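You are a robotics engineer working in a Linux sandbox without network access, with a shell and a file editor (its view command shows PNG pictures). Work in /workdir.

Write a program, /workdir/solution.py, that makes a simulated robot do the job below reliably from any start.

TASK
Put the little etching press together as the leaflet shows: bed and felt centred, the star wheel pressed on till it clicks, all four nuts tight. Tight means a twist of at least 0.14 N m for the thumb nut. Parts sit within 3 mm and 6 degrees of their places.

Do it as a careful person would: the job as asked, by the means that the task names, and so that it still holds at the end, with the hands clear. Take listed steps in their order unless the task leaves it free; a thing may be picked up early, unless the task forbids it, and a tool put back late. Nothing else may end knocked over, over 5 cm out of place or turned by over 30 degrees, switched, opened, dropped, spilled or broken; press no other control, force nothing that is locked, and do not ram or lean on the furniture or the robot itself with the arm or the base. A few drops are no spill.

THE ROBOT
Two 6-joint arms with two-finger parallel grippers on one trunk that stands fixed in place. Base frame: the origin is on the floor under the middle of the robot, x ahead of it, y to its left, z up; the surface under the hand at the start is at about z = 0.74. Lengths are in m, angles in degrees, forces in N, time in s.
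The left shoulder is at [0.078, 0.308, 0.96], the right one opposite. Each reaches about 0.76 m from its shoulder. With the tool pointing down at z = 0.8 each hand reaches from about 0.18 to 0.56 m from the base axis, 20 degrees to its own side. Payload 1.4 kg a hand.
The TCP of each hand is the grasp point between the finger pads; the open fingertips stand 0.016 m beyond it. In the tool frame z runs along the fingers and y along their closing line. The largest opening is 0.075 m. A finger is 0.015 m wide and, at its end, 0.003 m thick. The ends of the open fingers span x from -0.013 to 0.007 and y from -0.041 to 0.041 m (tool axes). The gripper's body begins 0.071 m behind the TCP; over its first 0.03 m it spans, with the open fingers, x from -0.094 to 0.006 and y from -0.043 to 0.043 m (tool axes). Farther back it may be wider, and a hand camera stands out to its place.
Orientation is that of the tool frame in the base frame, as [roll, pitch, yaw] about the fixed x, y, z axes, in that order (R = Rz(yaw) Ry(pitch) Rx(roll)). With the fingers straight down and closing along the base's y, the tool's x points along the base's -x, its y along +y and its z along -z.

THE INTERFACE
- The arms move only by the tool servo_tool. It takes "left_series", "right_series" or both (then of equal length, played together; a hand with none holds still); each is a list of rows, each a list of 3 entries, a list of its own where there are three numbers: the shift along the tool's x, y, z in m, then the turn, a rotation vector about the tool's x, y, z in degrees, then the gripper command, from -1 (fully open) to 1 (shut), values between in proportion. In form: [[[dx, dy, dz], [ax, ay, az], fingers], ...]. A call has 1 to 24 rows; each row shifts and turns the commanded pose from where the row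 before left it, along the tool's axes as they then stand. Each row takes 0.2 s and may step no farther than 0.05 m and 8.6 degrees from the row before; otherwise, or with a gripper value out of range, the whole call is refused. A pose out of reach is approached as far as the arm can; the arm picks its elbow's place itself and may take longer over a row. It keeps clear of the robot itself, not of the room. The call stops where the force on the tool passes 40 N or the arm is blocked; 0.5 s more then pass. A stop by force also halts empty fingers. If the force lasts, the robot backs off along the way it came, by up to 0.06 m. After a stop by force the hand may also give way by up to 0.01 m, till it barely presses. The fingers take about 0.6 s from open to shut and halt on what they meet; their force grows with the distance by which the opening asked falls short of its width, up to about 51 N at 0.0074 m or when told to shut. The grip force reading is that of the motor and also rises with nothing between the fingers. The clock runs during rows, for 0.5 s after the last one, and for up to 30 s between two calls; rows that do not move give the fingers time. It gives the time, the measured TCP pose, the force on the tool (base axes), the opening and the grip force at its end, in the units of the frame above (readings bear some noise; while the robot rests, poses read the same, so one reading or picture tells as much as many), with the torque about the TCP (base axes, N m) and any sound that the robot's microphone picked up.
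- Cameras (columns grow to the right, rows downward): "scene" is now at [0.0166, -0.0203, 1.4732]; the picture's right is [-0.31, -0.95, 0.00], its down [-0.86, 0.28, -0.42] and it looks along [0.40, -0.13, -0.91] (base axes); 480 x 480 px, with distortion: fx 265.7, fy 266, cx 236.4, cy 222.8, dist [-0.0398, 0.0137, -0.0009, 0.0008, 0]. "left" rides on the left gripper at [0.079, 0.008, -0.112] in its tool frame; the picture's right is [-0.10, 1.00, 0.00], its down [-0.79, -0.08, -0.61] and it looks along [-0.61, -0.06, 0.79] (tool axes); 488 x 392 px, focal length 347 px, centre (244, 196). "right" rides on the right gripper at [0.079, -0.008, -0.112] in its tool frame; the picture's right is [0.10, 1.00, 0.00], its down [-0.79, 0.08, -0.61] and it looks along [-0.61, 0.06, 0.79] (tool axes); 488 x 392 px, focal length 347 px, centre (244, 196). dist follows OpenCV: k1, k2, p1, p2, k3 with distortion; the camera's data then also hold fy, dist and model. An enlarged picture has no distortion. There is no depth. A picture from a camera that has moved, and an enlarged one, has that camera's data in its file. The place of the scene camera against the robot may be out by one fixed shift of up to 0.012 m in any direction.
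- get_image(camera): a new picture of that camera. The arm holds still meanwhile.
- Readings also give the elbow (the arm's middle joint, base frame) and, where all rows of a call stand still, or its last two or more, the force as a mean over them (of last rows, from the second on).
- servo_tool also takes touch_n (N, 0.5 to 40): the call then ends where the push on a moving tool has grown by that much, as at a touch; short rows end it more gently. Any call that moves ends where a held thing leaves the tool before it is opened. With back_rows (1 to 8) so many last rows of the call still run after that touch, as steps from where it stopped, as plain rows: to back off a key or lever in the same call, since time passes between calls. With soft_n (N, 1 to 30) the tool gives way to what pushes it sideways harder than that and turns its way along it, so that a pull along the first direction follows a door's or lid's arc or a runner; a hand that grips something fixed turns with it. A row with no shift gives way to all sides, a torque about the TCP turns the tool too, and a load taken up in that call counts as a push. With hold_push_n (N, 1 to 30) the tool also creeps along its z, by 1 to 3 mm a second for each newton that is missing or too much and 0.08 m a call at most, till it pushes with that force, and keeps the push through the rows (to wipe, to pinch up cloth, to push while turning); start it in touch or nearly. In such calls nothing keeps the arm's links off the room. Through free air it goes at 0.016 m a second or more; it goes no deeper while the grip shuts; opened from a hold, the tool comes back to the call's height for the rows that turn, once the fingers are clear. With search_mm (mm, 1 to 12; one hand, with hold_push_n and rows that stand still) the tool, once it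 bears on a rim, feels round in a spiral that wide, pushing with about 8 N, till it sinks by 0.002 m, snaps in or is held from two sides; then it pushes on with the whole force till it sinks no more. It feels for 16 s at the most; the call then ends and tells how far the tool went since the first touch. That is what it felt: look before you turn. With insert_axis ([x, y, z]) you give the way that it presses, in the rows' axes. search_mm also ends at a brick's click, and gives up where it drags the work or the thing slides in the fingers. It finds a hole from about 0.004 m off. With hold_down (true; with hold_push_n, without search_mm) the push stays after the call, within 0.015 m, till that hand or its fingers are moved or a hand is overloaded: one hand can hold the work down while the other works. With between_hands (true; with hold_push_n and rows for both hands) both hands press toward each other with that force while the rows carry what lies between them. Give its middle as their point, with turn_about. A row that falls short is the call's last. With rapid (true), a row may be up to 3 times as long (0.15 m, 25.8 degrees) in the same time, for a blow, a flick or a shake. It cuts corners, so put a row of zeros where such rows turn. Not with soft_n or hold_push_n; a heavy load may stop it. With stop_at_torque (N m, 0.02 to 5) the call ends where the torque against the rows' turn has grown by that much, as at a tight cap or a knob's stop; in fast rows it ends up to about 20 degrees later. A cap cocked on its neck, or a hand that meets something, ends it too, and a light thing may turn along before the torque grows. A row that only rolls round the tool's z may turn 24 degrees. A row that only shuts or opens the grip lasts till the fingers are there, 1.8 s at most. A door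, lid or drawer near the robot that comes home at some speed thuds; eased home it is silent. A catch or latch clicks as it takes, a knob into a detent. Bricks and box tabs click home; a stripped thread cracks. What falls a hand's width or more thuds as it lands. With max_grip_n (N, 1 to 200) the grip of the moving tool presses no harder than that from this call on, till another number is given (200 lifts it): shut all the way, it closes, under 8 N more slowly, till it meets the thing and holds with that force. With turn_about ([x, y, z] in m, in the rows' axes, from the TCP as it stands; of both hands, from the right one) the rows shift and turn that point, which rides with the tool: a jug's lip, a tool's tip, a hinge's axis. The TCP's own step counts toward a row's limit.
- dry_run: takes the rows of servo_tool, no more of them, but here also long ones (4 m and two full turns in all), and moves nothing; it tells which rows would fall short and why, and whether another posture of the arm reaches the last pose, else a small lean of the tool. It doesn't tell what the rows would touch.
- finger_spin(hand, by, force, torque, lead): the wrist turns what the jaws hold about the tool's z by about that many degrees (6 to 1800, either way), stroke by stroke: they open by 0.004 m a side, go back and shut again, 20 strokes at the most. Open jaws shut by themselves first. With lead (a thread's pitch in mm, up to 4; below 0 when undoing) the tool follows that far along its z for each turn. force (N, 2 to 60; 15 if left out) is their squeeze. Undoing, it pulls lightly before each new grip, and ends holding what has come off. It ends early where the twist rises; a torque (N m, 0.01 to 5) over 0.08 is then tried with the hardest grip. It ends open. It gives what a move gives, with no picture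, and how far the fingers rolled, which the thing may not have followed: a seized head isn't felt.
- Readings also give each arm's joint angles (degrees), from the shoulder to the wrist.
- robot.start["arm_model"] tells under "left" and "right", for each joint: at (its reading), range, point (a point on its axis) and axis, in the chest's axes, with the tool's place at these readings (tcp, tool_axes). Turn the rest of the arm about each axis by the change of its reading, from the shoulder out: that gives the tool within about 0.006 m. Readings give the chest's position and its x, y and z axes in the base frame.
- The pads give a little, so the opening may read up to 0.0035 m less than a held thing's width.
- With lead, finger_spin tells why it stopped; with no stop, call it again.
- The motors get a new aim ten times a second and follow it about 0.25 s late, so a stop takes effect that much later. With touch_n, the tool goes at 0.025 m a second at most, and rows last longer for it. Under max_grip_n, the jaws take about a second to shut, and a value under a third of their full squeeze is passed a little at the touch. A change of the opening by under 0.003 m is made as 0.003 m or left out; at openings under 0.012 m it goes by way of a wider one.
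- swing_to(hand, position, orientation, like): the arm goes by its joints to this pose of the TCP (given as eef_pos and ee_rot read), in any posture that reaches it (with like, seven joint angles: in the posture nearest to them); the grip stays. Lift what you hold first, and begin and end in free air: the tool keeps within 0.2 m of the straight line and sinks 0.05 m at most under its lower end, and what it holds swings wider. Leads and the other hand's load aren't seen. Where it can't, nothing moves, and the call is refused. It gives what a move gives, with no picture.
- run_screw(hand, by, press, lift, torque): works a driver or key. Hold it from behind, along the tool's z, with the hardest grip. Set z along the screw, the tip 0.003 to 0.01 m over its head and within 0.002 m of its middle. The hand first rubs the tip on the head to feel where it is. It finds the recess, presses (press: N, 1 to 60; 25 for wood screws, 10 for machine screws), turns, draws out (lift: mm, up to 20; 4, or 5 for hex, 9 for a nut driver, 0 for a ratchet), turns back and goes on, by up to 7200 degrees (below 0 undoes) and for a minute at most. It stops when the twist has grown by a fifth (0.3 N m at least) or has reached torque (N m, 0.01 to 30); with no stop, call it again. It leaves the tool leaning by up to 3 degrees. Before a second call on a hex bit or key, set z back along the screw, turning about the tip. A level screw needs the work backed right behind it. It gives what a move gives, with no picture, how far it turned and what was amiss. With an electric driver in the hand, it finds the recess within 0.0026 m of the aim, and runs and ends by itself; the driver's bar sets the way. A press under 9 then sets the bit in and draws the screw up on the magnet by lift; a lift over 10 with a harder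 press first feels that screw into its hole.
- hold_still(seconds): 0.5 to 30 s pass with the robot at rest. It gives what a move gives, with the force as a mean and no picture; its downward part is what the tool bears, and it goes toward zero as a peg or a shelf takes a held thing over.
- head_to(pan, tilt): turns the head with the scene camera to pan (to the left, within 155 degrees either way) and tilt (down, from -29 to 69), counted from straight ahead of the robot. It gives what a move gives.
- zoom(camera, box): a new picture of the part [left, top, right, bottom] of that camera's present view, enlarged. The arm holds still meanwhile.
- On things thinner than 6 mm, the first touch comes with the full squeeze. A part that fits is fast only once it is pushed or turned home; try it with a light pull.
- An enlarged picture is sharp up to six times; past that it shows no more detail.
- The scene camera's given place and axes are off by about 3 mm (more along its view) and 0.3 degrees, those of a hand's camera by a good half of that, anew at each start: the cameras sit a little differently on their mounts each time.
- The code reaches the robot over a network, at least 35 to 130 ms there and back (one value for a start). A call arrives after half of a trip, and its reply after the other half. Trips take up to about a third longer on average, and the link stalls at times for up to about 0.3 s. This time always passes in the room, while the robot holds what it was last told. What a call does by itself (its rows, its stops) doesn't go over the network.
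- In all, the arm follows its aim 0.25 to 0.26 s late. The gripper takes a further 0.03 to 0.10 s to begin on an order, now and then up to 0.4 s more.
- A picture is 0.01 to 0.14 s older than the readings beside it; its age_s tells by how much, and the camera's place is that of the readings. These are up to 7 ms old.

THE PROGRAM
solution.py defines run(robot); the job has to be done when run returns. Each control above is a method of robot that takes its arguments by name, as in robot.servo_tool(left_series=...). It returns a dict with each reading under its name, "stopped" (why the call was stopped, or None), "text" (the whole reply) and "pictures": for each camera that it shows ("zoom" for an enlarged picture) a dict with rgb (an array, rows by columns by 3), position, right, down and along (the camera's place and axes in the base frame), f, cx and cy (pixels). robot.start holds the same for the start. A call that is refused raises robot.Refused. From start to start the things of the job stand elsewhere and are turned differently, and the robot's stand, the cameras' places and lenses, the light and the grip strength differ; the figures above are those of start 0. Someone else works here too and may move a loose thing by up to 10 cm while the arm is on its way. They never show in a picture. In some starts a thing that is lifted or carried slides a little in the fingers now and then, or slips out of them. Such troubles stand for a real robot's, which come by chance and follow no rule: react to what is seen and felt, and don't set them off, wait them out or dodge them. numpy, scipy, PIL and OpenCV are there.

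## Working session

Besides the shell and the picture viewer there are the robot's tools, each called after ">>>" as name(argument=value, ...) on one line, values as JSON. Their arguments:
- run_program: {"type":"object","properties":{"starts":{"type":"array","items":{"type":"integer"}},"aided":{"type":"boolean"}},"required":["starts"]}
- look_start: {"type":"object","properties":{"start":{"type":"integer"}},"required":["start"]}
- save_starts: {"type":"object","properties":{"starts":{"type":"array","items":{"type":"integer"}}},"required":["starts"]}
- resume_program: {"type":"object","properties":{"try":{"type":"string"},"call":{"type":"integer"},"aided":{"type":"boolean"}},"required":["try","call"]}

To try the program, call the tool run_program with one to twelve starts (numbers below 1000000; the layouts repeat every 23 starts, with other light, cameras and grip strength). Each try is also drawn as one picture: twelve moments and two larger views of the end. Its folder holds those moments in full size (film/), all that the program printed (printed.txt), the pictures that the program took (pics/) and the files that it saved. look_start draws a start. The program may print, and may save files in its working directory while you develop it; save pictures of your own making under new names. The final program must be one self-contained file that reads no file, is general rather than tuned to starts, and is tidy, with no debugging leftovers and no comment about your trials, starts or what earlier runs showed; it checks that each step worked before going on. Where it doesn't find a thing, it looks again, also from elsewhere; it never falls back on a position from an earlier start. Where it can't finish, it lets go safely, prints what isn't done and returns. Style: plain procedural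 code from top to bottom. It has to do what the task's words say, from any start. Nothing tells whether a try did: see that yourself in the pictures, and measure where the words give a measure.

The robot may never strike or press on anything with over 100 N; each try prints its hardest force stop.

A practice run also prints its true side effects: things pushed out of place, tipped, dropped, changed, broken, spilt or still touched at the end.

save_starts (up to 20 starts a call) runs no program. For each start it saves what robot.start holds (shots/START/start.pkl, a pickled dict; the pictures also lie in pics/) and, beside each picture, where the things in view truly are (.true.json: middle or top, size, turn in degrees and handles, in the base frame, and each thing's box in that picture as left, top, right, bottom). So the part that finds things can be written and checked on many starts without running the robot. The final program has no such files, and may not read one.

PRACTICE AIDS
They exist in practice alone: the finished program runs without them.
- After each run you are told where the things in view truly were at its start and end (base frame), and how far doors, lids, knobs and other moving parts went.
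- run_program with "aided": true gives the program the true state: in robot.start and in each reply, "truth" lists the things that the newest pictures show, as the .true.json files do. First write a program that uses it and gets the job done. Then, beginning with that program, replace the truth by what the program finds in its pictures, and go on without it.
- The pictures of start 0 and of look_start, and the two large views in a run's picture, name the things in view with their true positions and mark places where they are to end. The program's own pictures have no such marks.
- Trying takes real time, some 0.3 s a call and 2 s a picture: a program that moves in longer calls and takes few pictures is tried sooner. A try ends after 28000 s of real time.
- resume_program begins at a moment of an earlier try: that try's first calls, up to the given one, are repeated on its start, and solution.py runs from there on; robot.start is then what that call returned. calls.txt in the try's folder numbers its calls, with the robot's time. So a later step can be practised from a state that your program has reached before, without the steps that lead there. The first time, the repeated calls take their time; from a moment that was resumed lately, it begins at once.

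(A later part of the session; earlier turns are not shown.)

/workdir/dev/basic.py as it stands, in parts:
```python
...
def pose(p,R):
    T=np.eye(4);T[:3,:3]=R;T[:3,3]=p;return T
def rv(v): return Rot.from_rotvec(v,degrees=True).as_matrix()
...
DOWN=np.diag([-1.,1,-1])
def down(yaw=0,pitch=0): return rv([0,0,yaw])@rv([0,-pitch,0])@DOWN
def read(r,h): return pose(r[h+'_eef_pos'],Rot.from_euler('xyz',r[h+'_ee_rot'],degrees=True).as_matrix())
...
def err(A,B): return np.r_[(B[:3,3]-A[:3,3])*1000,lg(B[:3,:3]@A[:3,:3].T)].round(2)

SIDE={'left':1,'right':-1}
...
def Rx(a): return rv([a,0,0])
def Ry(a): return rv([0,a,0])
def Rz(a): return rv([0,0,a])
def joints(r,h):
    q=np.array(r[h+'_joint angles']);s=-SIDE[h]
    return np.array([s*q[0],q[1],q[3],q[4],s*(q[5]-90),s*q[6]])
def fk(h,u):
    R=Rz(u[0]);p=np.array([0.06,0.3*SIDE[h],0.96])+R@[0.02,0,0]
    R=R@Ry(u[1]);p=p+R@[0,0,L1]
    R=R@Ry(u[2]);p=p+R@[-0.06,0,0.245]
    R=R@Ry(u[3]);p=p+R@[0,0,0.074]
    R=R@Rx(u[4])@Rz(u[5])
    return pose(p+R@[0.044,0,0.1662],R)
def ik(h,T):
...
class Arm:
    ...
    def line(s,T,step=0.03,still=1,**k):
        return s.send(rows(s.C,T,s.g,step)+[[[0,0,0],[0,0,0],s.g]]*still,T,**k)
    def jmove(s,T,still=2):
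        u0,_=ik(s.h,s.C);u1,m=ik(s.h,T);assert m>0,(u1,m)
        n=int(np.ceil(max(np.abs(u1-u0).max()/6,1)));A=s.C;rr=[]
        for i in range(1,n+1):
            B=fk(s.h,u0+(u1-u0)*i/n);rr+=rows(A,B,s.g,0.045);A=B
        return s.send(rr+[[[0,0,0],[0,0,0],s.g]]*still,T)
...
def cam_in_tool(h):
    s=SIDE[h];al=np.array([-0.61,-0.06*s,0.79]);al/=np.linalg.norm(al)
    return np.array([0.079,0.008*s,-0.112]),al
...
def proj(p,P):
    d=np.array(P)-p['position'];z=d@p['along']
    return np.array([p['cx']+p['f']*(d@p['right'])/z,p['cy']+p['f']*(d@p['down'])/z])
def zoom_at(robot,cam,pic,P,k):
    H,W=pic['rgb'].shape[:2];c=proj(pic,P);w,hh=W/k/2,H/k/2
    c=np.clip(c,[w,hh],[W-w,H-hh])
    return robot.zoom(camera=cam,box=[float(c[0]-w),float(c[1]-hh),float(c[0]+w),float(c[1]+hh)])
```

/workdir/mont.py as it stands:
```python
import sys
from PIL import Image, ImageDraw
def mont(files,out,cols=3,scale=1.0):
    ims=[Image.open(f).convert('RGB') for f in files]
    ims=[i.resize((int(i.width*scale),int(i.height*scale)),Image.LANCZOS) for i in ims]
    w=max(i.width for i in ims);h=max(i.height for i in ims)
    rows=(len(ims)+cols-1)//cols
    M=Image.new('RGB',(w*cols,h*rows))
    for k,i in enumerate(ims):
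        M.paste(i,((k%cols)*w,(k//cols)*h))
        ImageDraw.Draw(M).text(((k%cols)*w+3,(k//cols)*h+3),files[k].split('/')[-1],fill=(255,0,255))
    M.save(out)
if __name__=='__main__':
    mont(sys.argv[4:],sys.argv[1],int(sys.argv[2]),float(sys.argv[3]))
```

```bash
cd /workdir; cat > dev/vis0.py <<'E'
import cv2
from basic import *
cv2.setNumThreads(1)
def unit(v): v=np.asarray(v,float);return v/np.linalg.norm(v,axis=-1,keepdims=True)
def inv(T): return pose(-T[:3,:3].T@T[:3,3],T[:3,:3].T)
def app(T,P): return np.asarray(P)@T[:3,:3].T+T[:3,3]
def count(L,step): return max(1,int(round(L/step)))
AX={'z':[0,1,2],'y':[0,2,1],'x':[2,0,1]}
def hull(V):
    from scipy.spatial import ConvexHull
    E=ConvexHull(V).equations;_,i=np.unique(E.round(7),axis=0,return_index=True);return E[i]
def prism(poly,lo,hi,axis='z'):
    A=np.array([[a,b,lo] for a,b in poly],float)[:,AX[axis]]/1000;B=np.array([[a,b,hi] for a,b in poly],float)[:,AX[axis]]/1000
    L=[(A[i-1],A[i]) for i in range(len(A))]+[(B[i-1],B[i]) for i in range(len(A))]+list(zip(A,B))
    return dict(lines=L,verts=np.r_[A,B])
def box(x0,x1,y0,y1,z0,z1): return prism([(x0,y0),(x1,y0),(x1,y1),(x0,y1)],z0,z1)
def perp(d):
    a=unit(np.cross(d,[0,0,1.] if abs(d[2])<0.9 else [1.,0,0]));return a,np.cross(d,a)
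def circle(c,d,r,n):
    a,b=perp(d);t=np.arange(n)[:,None]*2*np.pi/n
    return c+r*(a*np.cos(t)+b*np.sin(t)),b*np.cos(t)-a*np.sin(t)
def rod(a,b,r):
    a,b,r=np.array(a)/1000,np.array(b)/1000,r/1000;d=unit(b-a)
    return dict(rods=[(a,b,r)],rings=[(a,d,r),(b,d,r)],verts=np.r_[circle(a,d,r,12)[0],circle(b,d,r,12)[0]])
def ring(c,d,r): return dict(rings=[(np.array(c)/1000,unit(d),r/1000)])
def ball(c,r):
    c=np.array(c)/1000;r/=1000
    return dict(balls=[(c,r)],verts=np.concatenate([circle(c,d,r,8)[0] for d in np.eye(3)]))
def shape(pieces,step=0.002):
    P,D=[],[]
    for p in pieces:
        for a,b in p.get('lines',[]):
            n=count(np.linalg.norm(b-a),step);P.append(a+(b-a)*((np.arange(n)+.5)/n)[:,None]);D.append(np.tile(unit(b-a),(n,1)))
        for c,d,r in p.get('rings',[]):
            x,y=circle(c,d,r,max(10,count(2*np.pi*r,step)));P.append(x);D.append(y)
    H=[hull(p['verts']) for p in pieces if 'verts' in p]
    return dict(P=np.concatenate(P),D=np.concatenate(D),step=step,rods=sum((p.get('rods',[]) for p in pieces),[]),balls=sum((p.get('balls',[]) for p in pieces),[]),planes=np.concatenate(H),starts=np.cumsum([0]+[len(h) for h in H[:-1]]))
def outline(S,eye):
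    P,D=[S['P']],[S['D']]
    for a,b,r in S['rods']:
        d=unit(b-a);e=eye-a;e=e-d*(e@d);L=np.linalg.norm(e);e/=L;k=min(r/L,.99);n=count(np.linalg.norm(b-a),S['step'])
        for s in (1,-1):
            P.append(a+r*(e*k+s*np.cross(d,e)*np.sqrt(1-k*k))+(b-a)*((np.arange(n)+.5)/n)[:,None]);D.append(np.tile(d,(n,1)))
    for c,r in S['balls']:
        x,y=circle(c,unit(eye-c),r,max(10,count(2*np.pi*r,S['step'])));P.append(x);D.append(y)
    return np.concatenate(P),np.concatenate(D)
def hidden(S,P,eye,slack=0.00012):
    N=S['planes'];e=N[:,:3]@eye+N[:,3]+slack;p=P@N[:,:3].T+N[:,3]+slack
    den=e-p;t=e/np.where(np.abs(den)<1e-12,1e-12,den)
    t0=np.maximum.reduceat(np.where(den>0,t,0),S['starts'],axis=1);t1=np.minimum.reduceat(np.where(den<=0,np.where(np.abs(den)<1e-12,np.where(e>0,-1,1),t),1),S['starts'],axis=1)
    return (np.maximum(t0,0)<np.minimum(t1,1)).any(1)
def campose(p):
    U,_,V=np.linalg.svd(np.c_[p['right'],p['down'],p['along']]);return pose(p['position'],U@V)
def pix(p,X): return X[...,:2]/X[...,2:]*p['f']+[p['cx'],p['cy']]
def samples(S,p,T,occ=()):
    eye=inv(T)[:3,3];P,D=outline(S,eye);X=app(T,P);uv=pix(p,X);H,W=p['rgb'].shape[:2]
    ok=(X[:,2]>0.02)&(uv[:,0]>3)&(uv[:,0]<W-4)&(uv[:,1]>3)&(uv[:,1]<H-4)
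    i=np.flatnonzero(ok);i=i[~hidden(S,P[i],eye)]
    for S2,T2 in occ:
        Ti=inv(T2);i=i[~hidden(S2,app(Ti,X[i]),Ti[:3,3])]
    t=pix(p,app(T,P[i]+D[i]*1e-4))-uv[i];L=np.linalg.norm(t,axis=1)+1e-9
    return P[i],uv[i],np.c_[-t[:,1],t[:,0]]/L[:,None],np.minimum(1,L*S['step']/1e-4/3),i
def prep(p):
    if 'img' not in p: p['img']=cv2.GaussianBlur(p['rgb'].astype(np.float32),(0,0),0.8)
    return p['img']
PIX0=0.5
def edges(p,uv,n,R,K=4):
    s=np.arange(-R-2,R+3,dtype=np.float32);t=np.c_[n[:,1],-n[:,0]];prof=0
    for k in (-1.5,0,1.5):
        g=(uv-PIX0+t*k)[:,None,:]+n[:,None,:]*s[None,:,None]
        prof=prof+cv2.remap(prep(p),g[...,0].astype(np.float32),g[...,1].astype(np.float32),cv2.INTER_LINEAR,borderMode=cv2.BORDER_REPLICATE)/3
    G=np.linalg.norm(prof[:,2:]-prof[:,:-2],axis=2)/2
    a,b,c=G[:,:-2],G[:,1:-1],G[:,2:]
    st=np.where((b>a)&(b>=c),b,0);off=s[2:-2]+0.5*(a-c)/np.minimum(a-2*b+c,-1e-6)
    j=np.argsort(-st,axis=1)[:,:K];st=np.take_along_axis(st,j,1)
    return np.take_along_axis(off,j,1)*(st>0),st**2/(st**2+5.0**2)
def jac(p,X,n,c):
    g=np.c_[n*p['f']/X[:,2:],-(n*X[:,:2]).sum(1)*p['f']/X[:,2]**2]
    return np.c_[g,np.cross(X-c,g)]
def nudge(T,d,c):
    R=Rot.from_rotvec(d[3:]).as_matrix();return pose(c+d[:3]-R@c,R)@T
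def shift_search(p,uv,n,R,k=2):
    img=cv2.resize(prep(p),None,fx=1/k,fy=1/k,interpolation=cv2.INTER_AREA);gx,gy=cv2.Sobel(img,-1,1,0)/8,cv2.Sobel(img,-1,0,1)/8
    r=int(R/k);b=np.round(np.arctan2(n[:,1],n[:,0])/np.pi*8).astype(int)%8;A=np.zeros((2*r+1,2*r+1),np.float32);q=np.round(uv/k-.5).astype(int)
    for o in np.unique(b):
        c,s=np.cos(o*np.pi/8),np.sin(o*np.pi/8);a=((gx*c+gy*s)**2).sum(2);x=((gy*c-gx*s)**2).sum(2)
        m=cv2.copyMakeBorder(cv2.GaussianBlur((a/(a+4*x+25)).astype(np.float32),(0,0),1),r,r+1,r,r+1,cv2.BORDER_CONSTANT,value=0.1)
        for u,v in q[b==o]: A+=m[v:v+2*r+1,u:u+2*r+1]
    v,u=np.unravel_index(A.argmax(),A.shape);return (np.array([u,v])-r)*k,A.max()/len(uv)
def fit(S,p,T,R=60,occ=(),sig=(0.02,0.1)):
    if R>20:
        P,uv,n,w,_=samples(S,p,T,occ);d,_=shift_search(p,uv,n,R);m=uv.mean(0)
        a=unit(np.r_[(m-[p['cx'],p['cy']])/p['f'],1]);b=unit(np.r_[(m+d-[p['cx'],p['cy']])/p['f'],1])
        T=nudge(T,np.r_[0,0,0,np.cross(a,b)],np.zeros(3))
    L0=np.diag(1/np.repeat(sig,3)**2);tot=np.zeros(6)
    for rng,sigs in ((20,(8,6,4,3)),(10,(3,2.5,2,1.5)),(5,(1.5,1,1,.8))):
        P,uv,n,w,idx=samples(S,p,T,occ);off,st=edges(p,uv,n,rng)
        for sg in np.repeat(sigs,2):
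            X=app(T,P);c=X.mean(0);r=off-((pix(p,X)-uv)*n).sum(1)[:,None]
            k=st*np.exp(-0.5*(r/sg)**2);k=k/(k.sum(1,keepdims=True)+0.15);W=k.sum(1)*w/sg**2;J=jac(p,X,n,c)
            d=np.linalg.solve(J.T@(J*W[:,None])+L0,J.T@((k*r).sum(1)*w/sg**2)-L0@tot);tot+=d;T=nudge(T,d,c)
    j=k.argmax(1);o=off[np.arange(len(j)),j]
    return T,dict(score=(k.sum(1)*w).sum()/w.sum(),P=P,idx=idx,n=n,hit=uv+n*o[:,None],w=k.max(1)*w,r=r[np.arange(len(j)),j])
def draw(p,S,T,occ=(),k=2,img=None,col=(255,0,255)):
    if img is None: img=cv2.resize(p['rgb'],None,fx=k,fy=k,interpolation=cv2.INTER_CUBIC)
    for u,v in samples(S,p,T,occ)[1]*k-0.5: cv2.circle(img,(int(u*16),int(v*16)),14,col,-1,cv2.LINE_AA,4)
    return img
def save(ims,f,cols=2):
    h=max(i.shape[0] for i in ims);w=max(i.shape[1] for i in ims);M=np.zeros((h*((len(ims)+cols-1)//cols),w*cols,3),np.uint8)
    for k,i in enumerate(ims): M[k//cols*h:k//cols*h+i.shape[0],k%cols*w:k%cols*w+i.shape[1]]=i
    cv2.imwrite(f,M[...,::-1])
def loadpic(f):
    import json
    p={k:(np.array(v) if isinstance(v,list) else v) for k,v in json.load(open(f+'.json')).items()};p['rgb']=cv2.imread(f+'.png')[...,::-1].copy();return p
E
cat > dev/geo1.py <<'E'
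import sys,pickle;sys.path.insert(0,'/workdir/dev')
import vis0
from vis0 import *
from scipy.optimize import least_squares
G=dict(h=12,rx=28,ry=38,rr=3,rt=155,px=78,pw=8,py=35.5,pt=4.5,pz=68,sw=3.5,sz=56,red=30,r0=2,r1=10,ryy=51.5,w=50)
def base(g):
    Ps=[box(-105,105,-g['w'],g['w'],0,g['h']),box(-g['red'],g['red'],-g['ryy'],-g['w'],g['r0'],g['r1'])]
    for sx in (1,-1):
        for sy in (1,-1):
            Ps.append(rod([sx*g['rx'],sy*g['ry'],g['h']],[sx*g['rx'],sy*g['ry'],g['rt']],g['rr']))
            x,y=sx*g['px'],sy*g['py']
            Ps.append(box(x-g['pw'],x+g['pw'],y-g['pt'],y+g['pt'],g['h'],g['sz']))
            Ps.append(box(x-g['pw'],x-g['sw'],y-g['pt'],y+g['pt'],g['sz'],g['pz']))
            Ps.append(box(x+g['sw'],x+g['pw'],y-g['pt'],y+g['pt'],g['sz'],g['pz']))
    return shape(Ps)
def calib(make,G,views,fixed=(),R=60,rounds=3):
    Ts=[];keys=[k for k in G if k not in fixed]
    Ts=[T for p,T in views]
    for it in range(rounds):
        cache=[];orig=lambda L,s:max(1,int(round(L/s)))
        vis0.count=lambda L,s:(cache.append(orig(L,s)),cache[-1])[1]
        S=make(G);c0=list(cache);cache.clear();outline(S,np.ones(3));c1=list(cache);vis0.count=orig
        F=[fit(S,p,T,R if it==0 else 0) for (p,_),T in zip(views,Ts)];Ts=[f[0] for f in F]
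        def res(x):
            g=dict(G,**dict(zip(keys,x)));i=iter(c0);vis0.count=lambda L,s:next(i);S=make(g);out=[]
            for k,((p,_),(T,f)) in enumerate(zip(views,F)):
                i=iter(c1);T=nudge(T,x[len(keys)+6*k:][:6]/1000,T[:3,3]);P=outline(S,inv(T)[:3,3])[0][f['idx']]
                out.append(((pix(p,app(T,P))-f['hit'])*f['n']).sum(1)*np.sqrt(f['w']))
            vis0.count=orig
            return np.concatenate(out+[(x[:len(keys)]-[G[k] for k in keys])*0.3,x[len(keys):]*0.02])
        x=least_squares(res,np.r_[[G[k] for k in keys],np.zeros(6*len(views))],loss='soft_l1',f_scale=0.5,max_nfev=4,diff_step=1e-4,x_scale=1).x
        G=dict(G,**dict(zip(keys,x)));Ts=[nudge(T,x[len(keys)+6*k:][:6]/1000,T[:3,3]) for k,T in enumerate(Ts)]
        print({k:round(float(v),2) for k,v in G.items()},[round(float(f[1]['score']),2) for f in F])
    return G,Ts
if __name__=='__main__':
    log=pickle.load(open('runs/005_start0/log.pkl','rb'))
    TB=pose([0.382,-0.158,0.74],Rz(-4))
    pics=[log[i][2]['pictures']['zoom'] for i in range(1,16,2)]+[loadpic('runs/003_start0/pics/008_zoom')]
    G,Ts=calib(base,G,[(p,inv(campose(p))@TB) for p in pics],R=70)
    S=base(G)
    for p,T in zip(pics,Ts): print(err(campose(p),TB@inv(T)))
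    save([draw(pics[i],S,Ts[i]) for i in (1,3,7,8)],'/tmp/a.png')
E
time python3 dev/geo1.py
```

```text
{'h': 12.67, 'rx': 28.05, 'ry': 38.18, 'rr': 2.74, 'rt': 154.95, 'px': 78.11, 'pw': 8.42, 'py': 35.28, 'pt': 4.69, 'pz': 68.56, 'sw': 3.52, 'sz': 57.57, 'red': 30.08, 'r0': 2.21, 'r1': 10.43, 'ryy': 51.87, 'w': 50.29} [0.62, 0.59, 0.59, 0.61, 0.6, 0.6, 0.67, 0.61, 0.69]
{'h': 12.79, 'rx': 28.09, 'ry': 38.19, 'rr': 2.71, 'rt': 154.62, 'px': 78.18, 'pw': 8.58, 'py': 35.18, 'pt': 4.76, 'pz': 68.66, 'sw': 3.52, 'sz': 58.28, 'red': 30.09, 'r0': 2.54, 'r1': 10.57, 'ryy': 52.06, 'w': 50.42} [0.71, 0.65, 0.63, 0.64, 0.65, 0.65, 0.74, 0.69, 0.72]
{'h': 12.77, 'rx': 28.11, 'ry': 38.19, 'rr': 2.7, 'rt': 154.23, 'px': 78.21, 'pw': 8.64, 'py': 35.15, 'pt': 4.77, 'pz': 68.64, 'sw': 3.56, 'sz': 58.56, 'red': 30.05, 'r0': 2.69, 'r1': 10.55, 'ryy': 52.18, 'w': 50.49} [0.73, 0.65, 0.63, 0.63, 0.64, 0.66, 0.74, 0.69, 0.72]
[ 5.44 -4.83  1.96 -1.04  2.18  0.23]
[ 7.87  0.59  3.37 -0.93  2.1   0.3 ]
[ 6.26  0.87 -0.83 -0.69  2.43  0.39]
[ 4.56  1.11 -1.96 -0.36  2.09  0.21]
[ 6.5  -5.69 -0.58 -0.89  2.1   0.08]
[ 3.67 -5.23 -4.34 -1.44  2.25  0.13]
[ 3.12 -7.53 -0.08 -1.51  2.15  0.2 ]
[ 2.5  -6.28  0.54 -1.13  2.42  0.49]
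[0.87 1.01 9.31 0.43 0.57 0.02]
real	0m18.864s
user	0m22.794s
sys	0m0.647s
```

View /tmp/a.png

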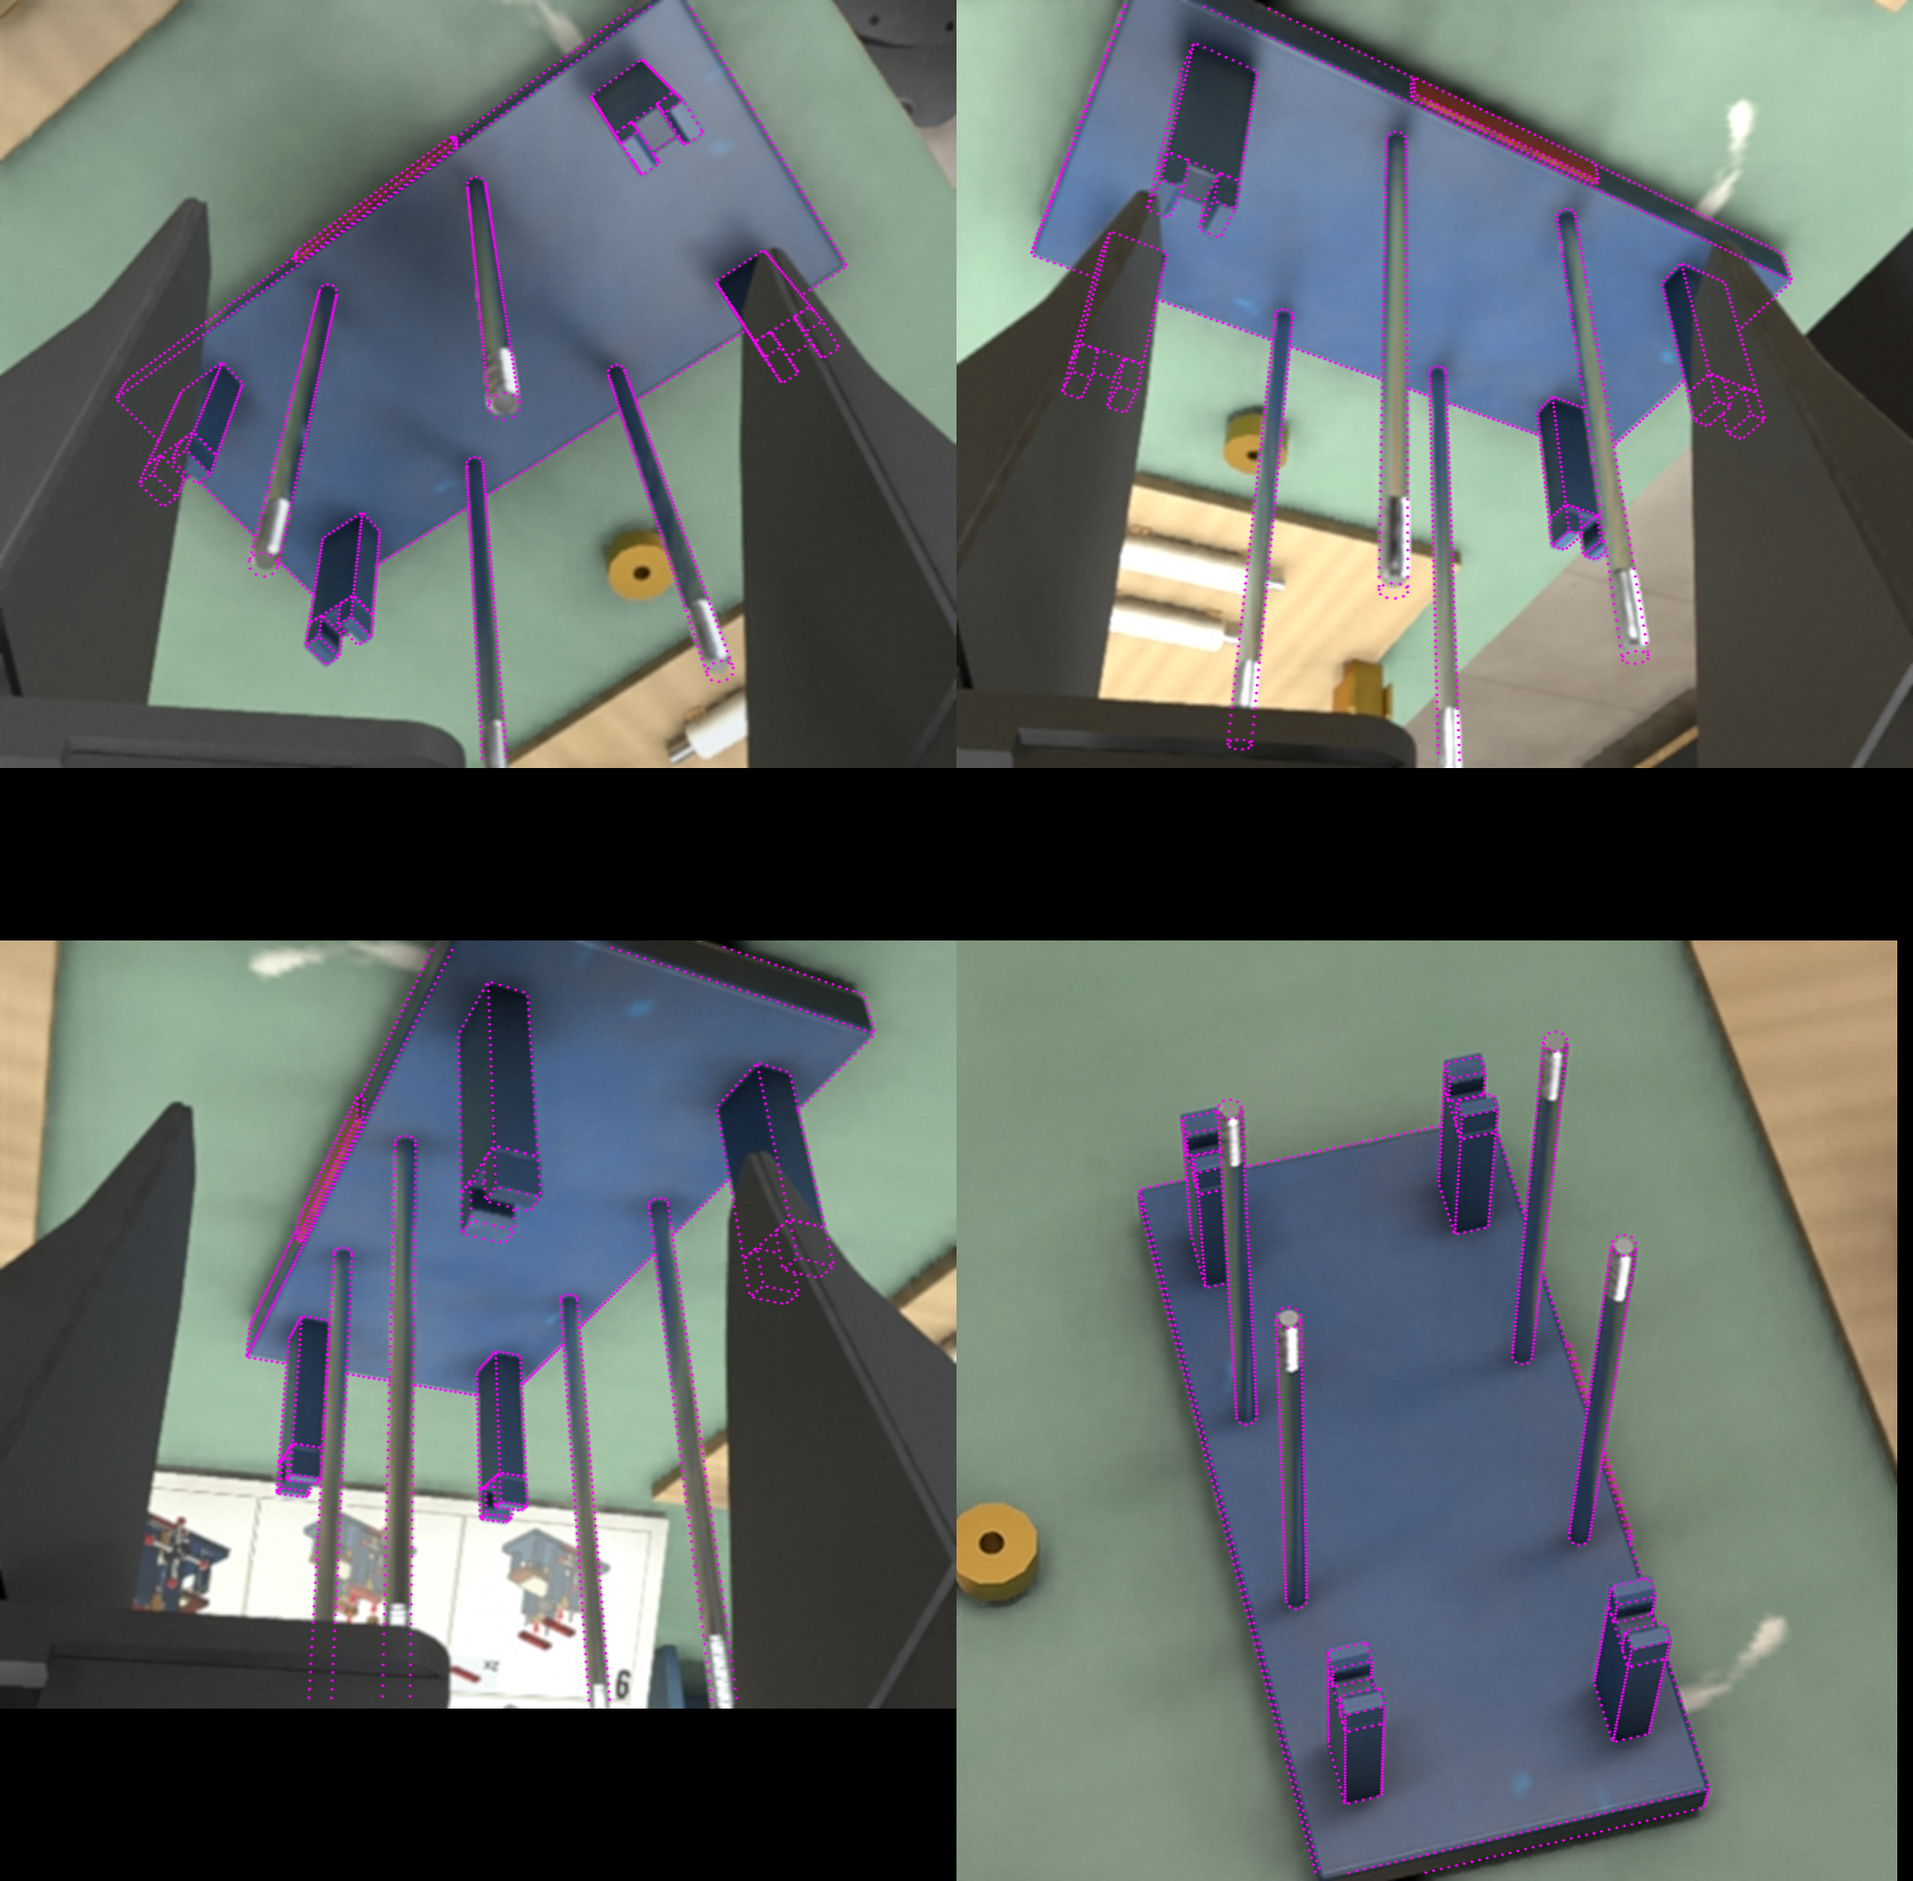

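```bash
cd /workdir; cat > solution.py <<'E'
import sys,os,time,pickle
sys.path.insert(0,'/workdir/dev')
from basic import *
def run(robot):
    L,R=Arm(robot,'left'),Arm(robot,'right')
    tr=[t for t in robot.start['truth'] if t['name']=='press base'][0]
    B=np.array(tr['centre']);B[2]=0.79
    rng=np.random.default_rng(1);log=[]
    park={'left':pose([0.2,0.5,1.0],down(40,10)),'right':pose([0.2,-0.5,1.0],down(-40,10))}
    L.jmove(park['left']);R.jmove(park['right'])
    sc=robot.get_image(camera='scene')['pictures']['scene']
    log.append(('scene',R.r,zoom_at(robot,'scene',sc,B,5),None))
    pts=np.array([[0,0.04,0.016],[0,-0.04,0.016],[0.1,0,-0.1],[-0.094,0.045,-0.07],[-0.094,-0.045,-0.07],[0,0,-0.07]])
    def safe(h,T):
        P=pts@T[:3,:3].T+T[:3,3];d=np.hypot(*(P-B)[:,:2].T)
        return ik(h,T)[1]>3 and (P[:,2]>np.where(d<0.1,0.915,0.88)).all() and P[:,0].min()>0.15 and P[:,0].max()<B[0]+0.12
    for A in (R,L):
        n=0;tries=0
        while n<45 and tries<200000:
            tries+=1
            az=np.degrees(np.arctan2(B[1]-0.3*SIDE[A.h],B[0]-0.06))
            Rm=Rz(az)@Ry(-rng.uniform(-20,60))@Rx(rng.normal()*18)@DOWN@Rz(rng.uniform(-115,115))
            c,al=cam_in_tool(A.h);al=rv([0,rng.uniform(0,15),0])@al
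            T=pose(B-Rm@(c+al*rng.uniform(0.24,0.42)),Rm)
            if not safe(A.h,T): continue
            u0,u1=ik(A.h,A.C)[0],ik(A.h,T)[0]
            if n and not all(safe(A.h,fk(A.h,u0+(u1-u0)*s)) for s in np.linspace(.1,.9,9)): continue
            r=A.jmove(T);n+=1
            q=robot.get_image(camera=A.h);log.append((A.h,r,q,dict(C=A.C,u0=u0)))
        A.jmove(pose(A.C[:3,3]+[0,0,0.0],A.C[:3,:3]));A.jmove(park[A.h])
    pickle.dump((tr,log),open('log.pkl','wb'))
    if tr['centre'][1]<-0.1:
        P=np.array([0.36,0.0,1.03]);los=P+[0,-0.08,0]-sc['position'];los/=np.linalg.norm(los)
        z=np.array([0,1.,0]);z-=los*(z@los);z/=np.linalg.norm(z)
        for x,g in ((np.cross(z,los),-1),(-np.cross(z,los),-1),(los,-1),(-los,-1),(-los,1)):
            T=pose(P,np.c_[x,np.cross(z,x),z]);print(ik('right',T))
            if ik('right',T)[1]>1:
                R.g=g;R.jmove(T);R.line(T,still=4);zoom_at(robot,'scene',sc,P-z*0.1,2.6)
E
```

```text
(no output)
```

>>> run_program(starts=[0,11,7], aided=true)

```text
start 0: the program ran to its end; ended at 375 s after 207 calls; force stops 0; side effects: none; picture: runs/006_start0/film.png
truly, at the start (base frame, m): press base middle [0.382, -0.159, 0.817], turned -4.0 degrees; side cheek middle [0.555, 0.17, 0.805], turned -90.0 degrees; pressure block middle [0.381, 0.218, 0.763], turned 144.0 degrees; bridge bar middle [0.475, 0.17, 0.762], turned -90.0 degrees; guide roller middle [0.4, 0.08, 0.756], turned -90.0 degrees; side cheek middle [0.555, 0.06, 0.805], turned -90.0 degrees; pressure block middle [0.295, 0.095, 0.763], turned -94.0 degrees; bridge bar middle [0.475, 0.06, 0.762], turned -90.0 degrees; guide roller middle [0.4, 0.028, 0.756], turned -90.0 degrees; long drive roller middle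 [0.38, -0.327, 0.764], turned -93.0 degrees; black top roller middle [0.389, -0.389, 0.764], turned -93.0 degrees; press bed middle [0.56, -0.415, 0.762], turned -93.0 degrees; press felt middle [0.476, -0.441, 0.759], turned -93.0 degrees; star wheel middle [0.321, -0.507, 0.765], turned 99.0 degrees; thumb nut middle [0.297, 0.223, 0.756], turned 25.0 degrees; thumb nut middle [0.295, 0.171, 0.756], turned -135.0 degrees
truly, at the end (base frame, m): press base middle [0.382, -0.159, 0.817], turned -4.0 degrees; side cheek middle [0.555, 0.17, 0.805], turned -90.0 degrees; pressure block middle [0.381, 0.218, 0.763], turned 144.0 degrees; bridge bar middle [0.475, 0.17, 0.762], turned -90.0 degrees; guide roller middle [0.4, 0.08, 0.756], turned -90.0 degrees; side cheek middle [0.555, 0.06, 0.805], turned -90.0 degrees; pressure block middle [0.295, 0.095, 0.763], turned -94.0 degrees; bridge bar middle [0.475, 0.06, 0.762], turned -90.0 degrees; guide roller middle [0.4, 0.028, 0.756], turned -90.0 degrees; long drive roller middle [0.38, -0.327, 0.764], turned -93.0 degrees; black top roller middle [0.389, -0.389, 0.764], turned -93.0 degrees; press bed middle [0.56, -0.415, 0.762], turned -93.0 degrees; press felt middle [0.476, -0.441, 0.759], turned -93.0 degrees; star wheel middle [0.321, -0.507, 0.765], turned 99.0 degrees; thumb nut middle [0.297, 0.223, 0.756], turned 25.0 degrees; thumb nut middle [0.295, 0.171, 0.756], turned -135.0 degrees
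(array([ 22.5796,   9.9013, 126.3331, -35.5044, -63.2853,  42.4671]), np.float64(24.71469510194298))
(array([  27.9026,    7.1339,  146.6505,  -54.6862,  -58.0411, -135.663 ]), np.float64(-17.662972736913957))
(array([ 27.9761,  -2.1387, 137.8929, -36.6746, -57.9686, -45.6411]), np.float64(30.031421295038875))
(array([ 22.3723,  17.8609, 134.1126, -51.1661, -63.4889, 132.3806]), np.float64(-14.380601264222094))
(array([ 22.3723,  17.8609, 134.1126, -51.1661, -63.4889, 132.3806]), np.float64(-14.380601264222094))

start 11: the program ran to its end; ended at 397 s after 201 calls; force stops 0; side effects: none; picture: runs/006_start11/film.png
truly, at the start (base frame, m): press base middle [0.552, 0.045, 0.817], turned 74.0 degrees; side cheek middle [0.655, 0.37, 0.805], turned -90.0 degrees; pressure block middle [0.495, 0.4, 0.763], turned -90.0 degrees; bridge bar middle [0.568, 0.359, 0.757], turned -150.0 degrees; guide roller middle [0.5, 0.28, 0.756], turned -90.0 degrees; side cheek middle [0.655, 0.26, 0.805], turned -90.0 degrees; pressure block middle [0.51, 0.318, 0.763], turned 17.0 degrees; bridge bar middle [0.575, 0.26, 0.762], turned -90.0 degrees; guide roller middle [0.5, 0.228, 0.756], turned -90.0 degrees; long drive roller middle [0.468, -0.134, 0.764], turned -90.0 degrees; black top roller middle [0.48, -0.196, 0.764], turned -90.0 degrees; press bed middle [0.652, -0.215, 0.762], turned -90.0 degrees; press felt middle [0.57, -0.245, 0.759], turned -90.0 degrees; star wheel middle [0.473, -0.292, 0.765], turned -5.0 degrees; thumb nut middle [0.381, 0.41, 0.749], turned 162.0 degrees; thumb nut middle [0.397, 0.344, 0.756], turned 154.0 degrees
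truly, at the end (base frame, m): press base middle [0.552, 0.045, 0.817], turned 74.0 degrees; side cheek middle [0.655, 0.37, 0.805], turned -90.0 degrees; pressure block middle [0.495, 0.4, 0.763], turned -90.0 degrees; bridge bar middle [0.568, 0.359, 0.757], turned -150.0 degrees; guide roller middle [0.5, 0.28, 0.756], turned -90.0 degrees; side cheek middle [0.655, 0.26, 0.805], turned -90.0 degrees; pressure block middle [0.51, 0.318, 0.763], turned 17.0 degrees; bridge bar middle [0.575, 0.26, 0.762], turned -90.0 degrees; guide roller middle [0.5, 0.228, 0.756], turned -90.0 degrees; long drive roller middle [0.468, -0.134, 0.764], turned -90.0 degrees; black top roller middle [0.48, -0.196, 0.764], turned -90.0 degrees; press bed middle [0.652, -0.215, 0.762], turned -90.0 degrees; press felt middle [0.57, -0.245, 0.759], turned -90.0 degrees; star wheel middle [0.473, -0.292, 0.765], turned -5.0 degrees; thumb nut middle [0.381, 0.41, 0.749], turned 162.0 degrees; thumb nut middle [0.397, 0.344, 0.756], turned 154.0 degrees

start 7: the program ran to its end; ended at 428 s after 211 calls; force stops 0; side effects: none; picture: runs/006_start7/film.png
truly, at the start (base frame, m): press base middle [0.507, -0.112, 0.817], turned 97.0 degrees; side cheek middle [0.605, 0.22, 0.805], turned -90.0 degrees; pressure block middle [0.445, 0.25, 0.763], turned -90.0 degrees; bridge bar middle [0.525, 0.22, 0.762], turned -90.0 degrees; guide roller middle [0.45, 0.13, 0.756], turned -90.0 degrees; side cheek middle [0.605, 0.11, 0.805], turned -90.0 degrees; pressure block middle [0.305, 0.07, 0.75], turned 173.0 degrees; bridge bar middle [0.525, 0.11, 0.762], turned -90.0 degrees; guide roller middle [0.45, 0.078, 0.756], turned -90.0 degrees; long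 drive roller middle [0.402, -0.288, 0.764], turned -88.0 degrees; black top roller middle [0.416, -0.35, 0.764], turned -88.0 degrees; press bed middle [0.588, -0.361, 0.762], turned -88.0 degrees; press felt middle [0.507, -0.394, 0.759], turned -88.0 degrees; star wheel middle [0.399, -0.438, 0.765], turned -43.0 degrees; thumb nut middle [0.382, 0.271, 0.756], turned -114.0 degrees; thumb nut middle [0.443, 0.195, 0.756], turned 133.0 degrees
truly, at the end (base frame, m): press base middle [0.507, -0.112, 0.817], turned 97.0 degrees; side cheek middle [0.605, 0.22, 0.805], turned -90.0 degrees; pressure block middle [0.445, 0.25, 0.763], turned -90.0 degrees; bridge bar middle [0.525, 0.22, 0.762], turned -90.0 degrees; guide roller middle [0.45, 0.13, 0.756], turned -90.0 degrees; side cheek middle [0.605, 0.11, 0.805], turned -90.0 degrees; pressure block middle [0.305, 0.07, 0.75], turned 173.0 degrees; bridge bar middle [0.525, 0.11, 0.762], turned -90.0 degrees; guide roller middle [0.45, 0.078, 0.756], turned -90.0 degrees; long drive roller middle [0.402, -0.288, 0.764], turned -88.0 degrees; black top roller middle [0.416, -0.35, 0.764], turned -88.0 degrees; press bed middle [0.588, -0.361, 0.762], turned -88.0 degrees; star wheel middle [0.399, -0.438, 0.765], turned -43.0 degrees; thumb nut middle [0.382, 0.271, 0.756], turned -114.0 degrees; thumb nut middle [0.443, 0.195, 0.756], turned 133.0 degrees; thumb nut middle [0.336, 0.294, 0.749], turned -92.0 degrees
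(array([ 22.6002,   9.7409, 126.0281, -34.0551, -62.9915,  42.8893]), np.float64(25.008452498955414))
(array([  28.0386,    6.2526,  146.5559,  -52.887 ,  -57.649 , -135.05  ]), np.float64(-17.050004591164083))
(array([ 28.0442,  -2.405 , 137.3328, -35.0078, -57.6435, -45.0482]), np.float64(30.356529135461912))
(array([ 22.425 ,  17.286 , 134.2521, -49.7539, -63.1631, 132.8105]), np.float64(-14.81046742702975))
(array([ 22.425 ,  17.286 , 134.2521, -49.7539, -63.1631, 132.8105]), np.float64(-14.81046742702975))
```

```bash
cd /workdir; ls -lt --time-style=full-iso runs | head -5; for d in $(ls -d runs/* | tail -3); do stat -c '%y %n' $d/solution.py $d/log.pkl; ls $d/pics/*zoom.png; done
```

```text
total 28
drwxr-xr-x 4 agent agent 4096 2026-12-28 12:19:05.293572211 +0000 006_start7
drwxr-xr-x 4 agent agent 4096 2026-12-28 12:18:47.261573021 +0000 006_start11
drwxr-xr-x 4 agent agent 4096 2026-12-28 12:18:37.709573450 +0000 006_start0
drwxr-xr-x 4 agent agent 4096 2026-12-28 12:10:53.333594305 +0000 005_start0
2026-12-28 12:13:51.931082871 +0000 runs/006_start0/solution.py
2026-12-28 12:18:19.889574251 +0000 runs/006_start0/log.pkl
runs/006_start0/pics/005_zoom.png
runs/006_start0/pics/241_zoom.png
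runs/006_start0/pics/244_zoom.png
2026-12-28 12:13:52.147189118 +0000 runs/006_start11/solution.py
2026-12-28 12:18:36.557573502 +0000 runs/006_start11/log.pkl
runs/006_start11/pics/005_zoom.png
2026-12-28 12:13:52.377668746 +0000 runs/006_start7/solution.py
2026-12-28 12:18:46.333573063 +0000 runs/006_start7/log.pkl
runs/006_start7/pics/005_zoom.png
runs/006_start7/pics/245_zoom.png
runs/006_start7/pics/248_zoom.png
```

```bash
cd /workdir; python3 mont.py /tmp/b.png 2 1.7 runs/006_start0/pics/24[14]_zoom.png; cat runs/006_start0/pics/24[14]_zoom.json; cat > dev/cal1.py <<'E'
import sys,pickle;sys.path.insert(0,'/workdir/dev')
from geo1 import *
G.update(h=12.3,rr=2.6,rt=153.5,pw=8.5,py=35,pt=4.6,pz=68.2,sz=58,w=50.2)
S=base(G);out={}
for s in (0,7,11):
    tr,log=pickle.load(open(f'runs/006_start{s}/log.pkl','rb'))
    Rb=Rz(tr['yaw']);TB=pose(np.r_[tr['centre'][:2],0.74]+Rb@[0,0.001,0],Rb)
    p=log[0][2]['pictures']['zoom'];T,f=fit(S,p,inv(campose(p))@TB,60);print(s,'scene',err(campose(p),TB@inv(T)),f['score'])
    D=[]
    for h,r,q,x in log[1:]:
        p=q['pictures'][h];T,f=fit(S,p,inv(campose(p))@TB,50,sig=(0.02,0.1));T,f=fit(S,p,T,0)
        Tr=read(r,h);X=inv(Tr)@campose(p);Tt=TB@inv(T)@inv(X)
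        D.append(dict(h=h,Tr=Tr,Tt=Tt,X=X,score=f['score'],u=joints(r,h),n=len(f['w']),**x))
    out[s]=D
    for h in ('right','left'):
        E=np.array([err(d['Tr'],d['Tt']) for d in D if d['h']==h]);print(h,np.median(E,0),np.median(np.abs(E-np.median(E,0)),0)*1.48,np.percentile([d['score'] for d in D if d['h']==h],[0,10,50]))
        Xs=np.array([np.r_[d['X'][:3,3]*1000,lg(d['X'][:3,:3])] for d in D if d['h']==h]);print(Xs.mean(0),Xs.std(0))
pickle.dump(out,open('/tmp/cal1.pkl','wb'))
E
time OMP_NUM_THREADS=1 python3 dev/cal1.py
```

```text
{"position": [0.0166, -0.0203, 1.4732], "right": [-0.3081, -0.9514, 0.0], "down": [-0.8619, 0.2791, -0.4233], "along": [0.4027, -0.1304, -0.906], "f": 680.2, "cx": 276.9, "cy": 404.4, "age_s": 0.036}{"position": [0.0166, -0.0203, 1.4732], "right": [-0.3081, -0.9514, 0.0], "down": [-0.8619, 0.2791, -0.4233], "along": [0.4027, -0.1304, -0.906], "f": 680.2, "cx": 276.9, "cy": 404.4, "age_s": 0.048}0 scene [ 1.4  -0.28  7.28  0.49  0.54  0.04] 0.7157997915093656
right [ 0.81 -1.83 -2.52 -0.85  2.42  0.33] [1.9684 3.2708 3.7    0.6956 0.2812 0.1924] [0.6069 0.6759 0.7283]
[  79.2518   -7.5772 -111.562   -30.5804  -27.7346   81.1509] [0.342  0.2933 0.1926 0.0464 0.0447 0.0377]
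left [  6.25  15.79 -14.89   5.     2.38  -0.73] [2.7084 3.3152 3.1228 0.6364 0.4736 0.1924] [0.6717 0.6895 0.7448]
[  78.8843    7.7577 -111.9869  -28.419   -31.3687   91.8106] [0.1943 0.2246 0.1559 0.0383 0.0521 0.0324]
7 scene [ 5.48 -6.56 10.38  0.14  0.27  0.3 ] 0.7610685723703924
right [  1.87  -6.68 -11.66  -3.3    4.49  -0.27] [3.0488 5.5056 5.6388 1.0212 0.9176 0.296 ] [0.676  0.7063 0.7558]
[  79.0825   -8.0876 -111.8923  -30.5569  -27.6979   81.0445] [0.6673 0.4751 0.2759 0.0468 0.0579 0.0374]
left [-1.2   4.22 -4.29 -0.03  1.71  2.01] [2.7528 1.1988 1.702  0.296  0.37   0.37  ] [0.6738 0.702  0.7321]
[  79.2028    7.5811 -112.0981  -28.4468  -31.371    91.6908] [0.3867 0.3904 0.2205 0.053  0.0484 0.0516]
11 scene [ 4.65 -1.62 11.6  -0.01  0.42  0.34] 0.7211265170335579
right [  3.2  -14.78 -19.32  -1.69   6.79  -2.48] [5.9052 6.5564 5.2688 1.11   1.4356 0.4736] [0.469  0.6795 0.7382]
[  78.7843   -7.8441 -111.6033  -30.5674  -27.7455   81.1013] [0.3729 0.3447 0.2043 0.0597 0.0362 0.0541]
left [-0.72  5.47 -3.76  1.1   3.13  2.19] [2.2348 2.1608 2.3976 0.4588 0.5624 0.2072] [0.6744 0.687  0.7125]
[  78.9636    7.5052 -111.9825  -28.4659  -31.3718   91.7923] [0.3364 0.2497 0.1566 0.0446 0.0513 0.0529]
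real	1m4.743s
user	0m54.124s
sys	0m4.235s
```

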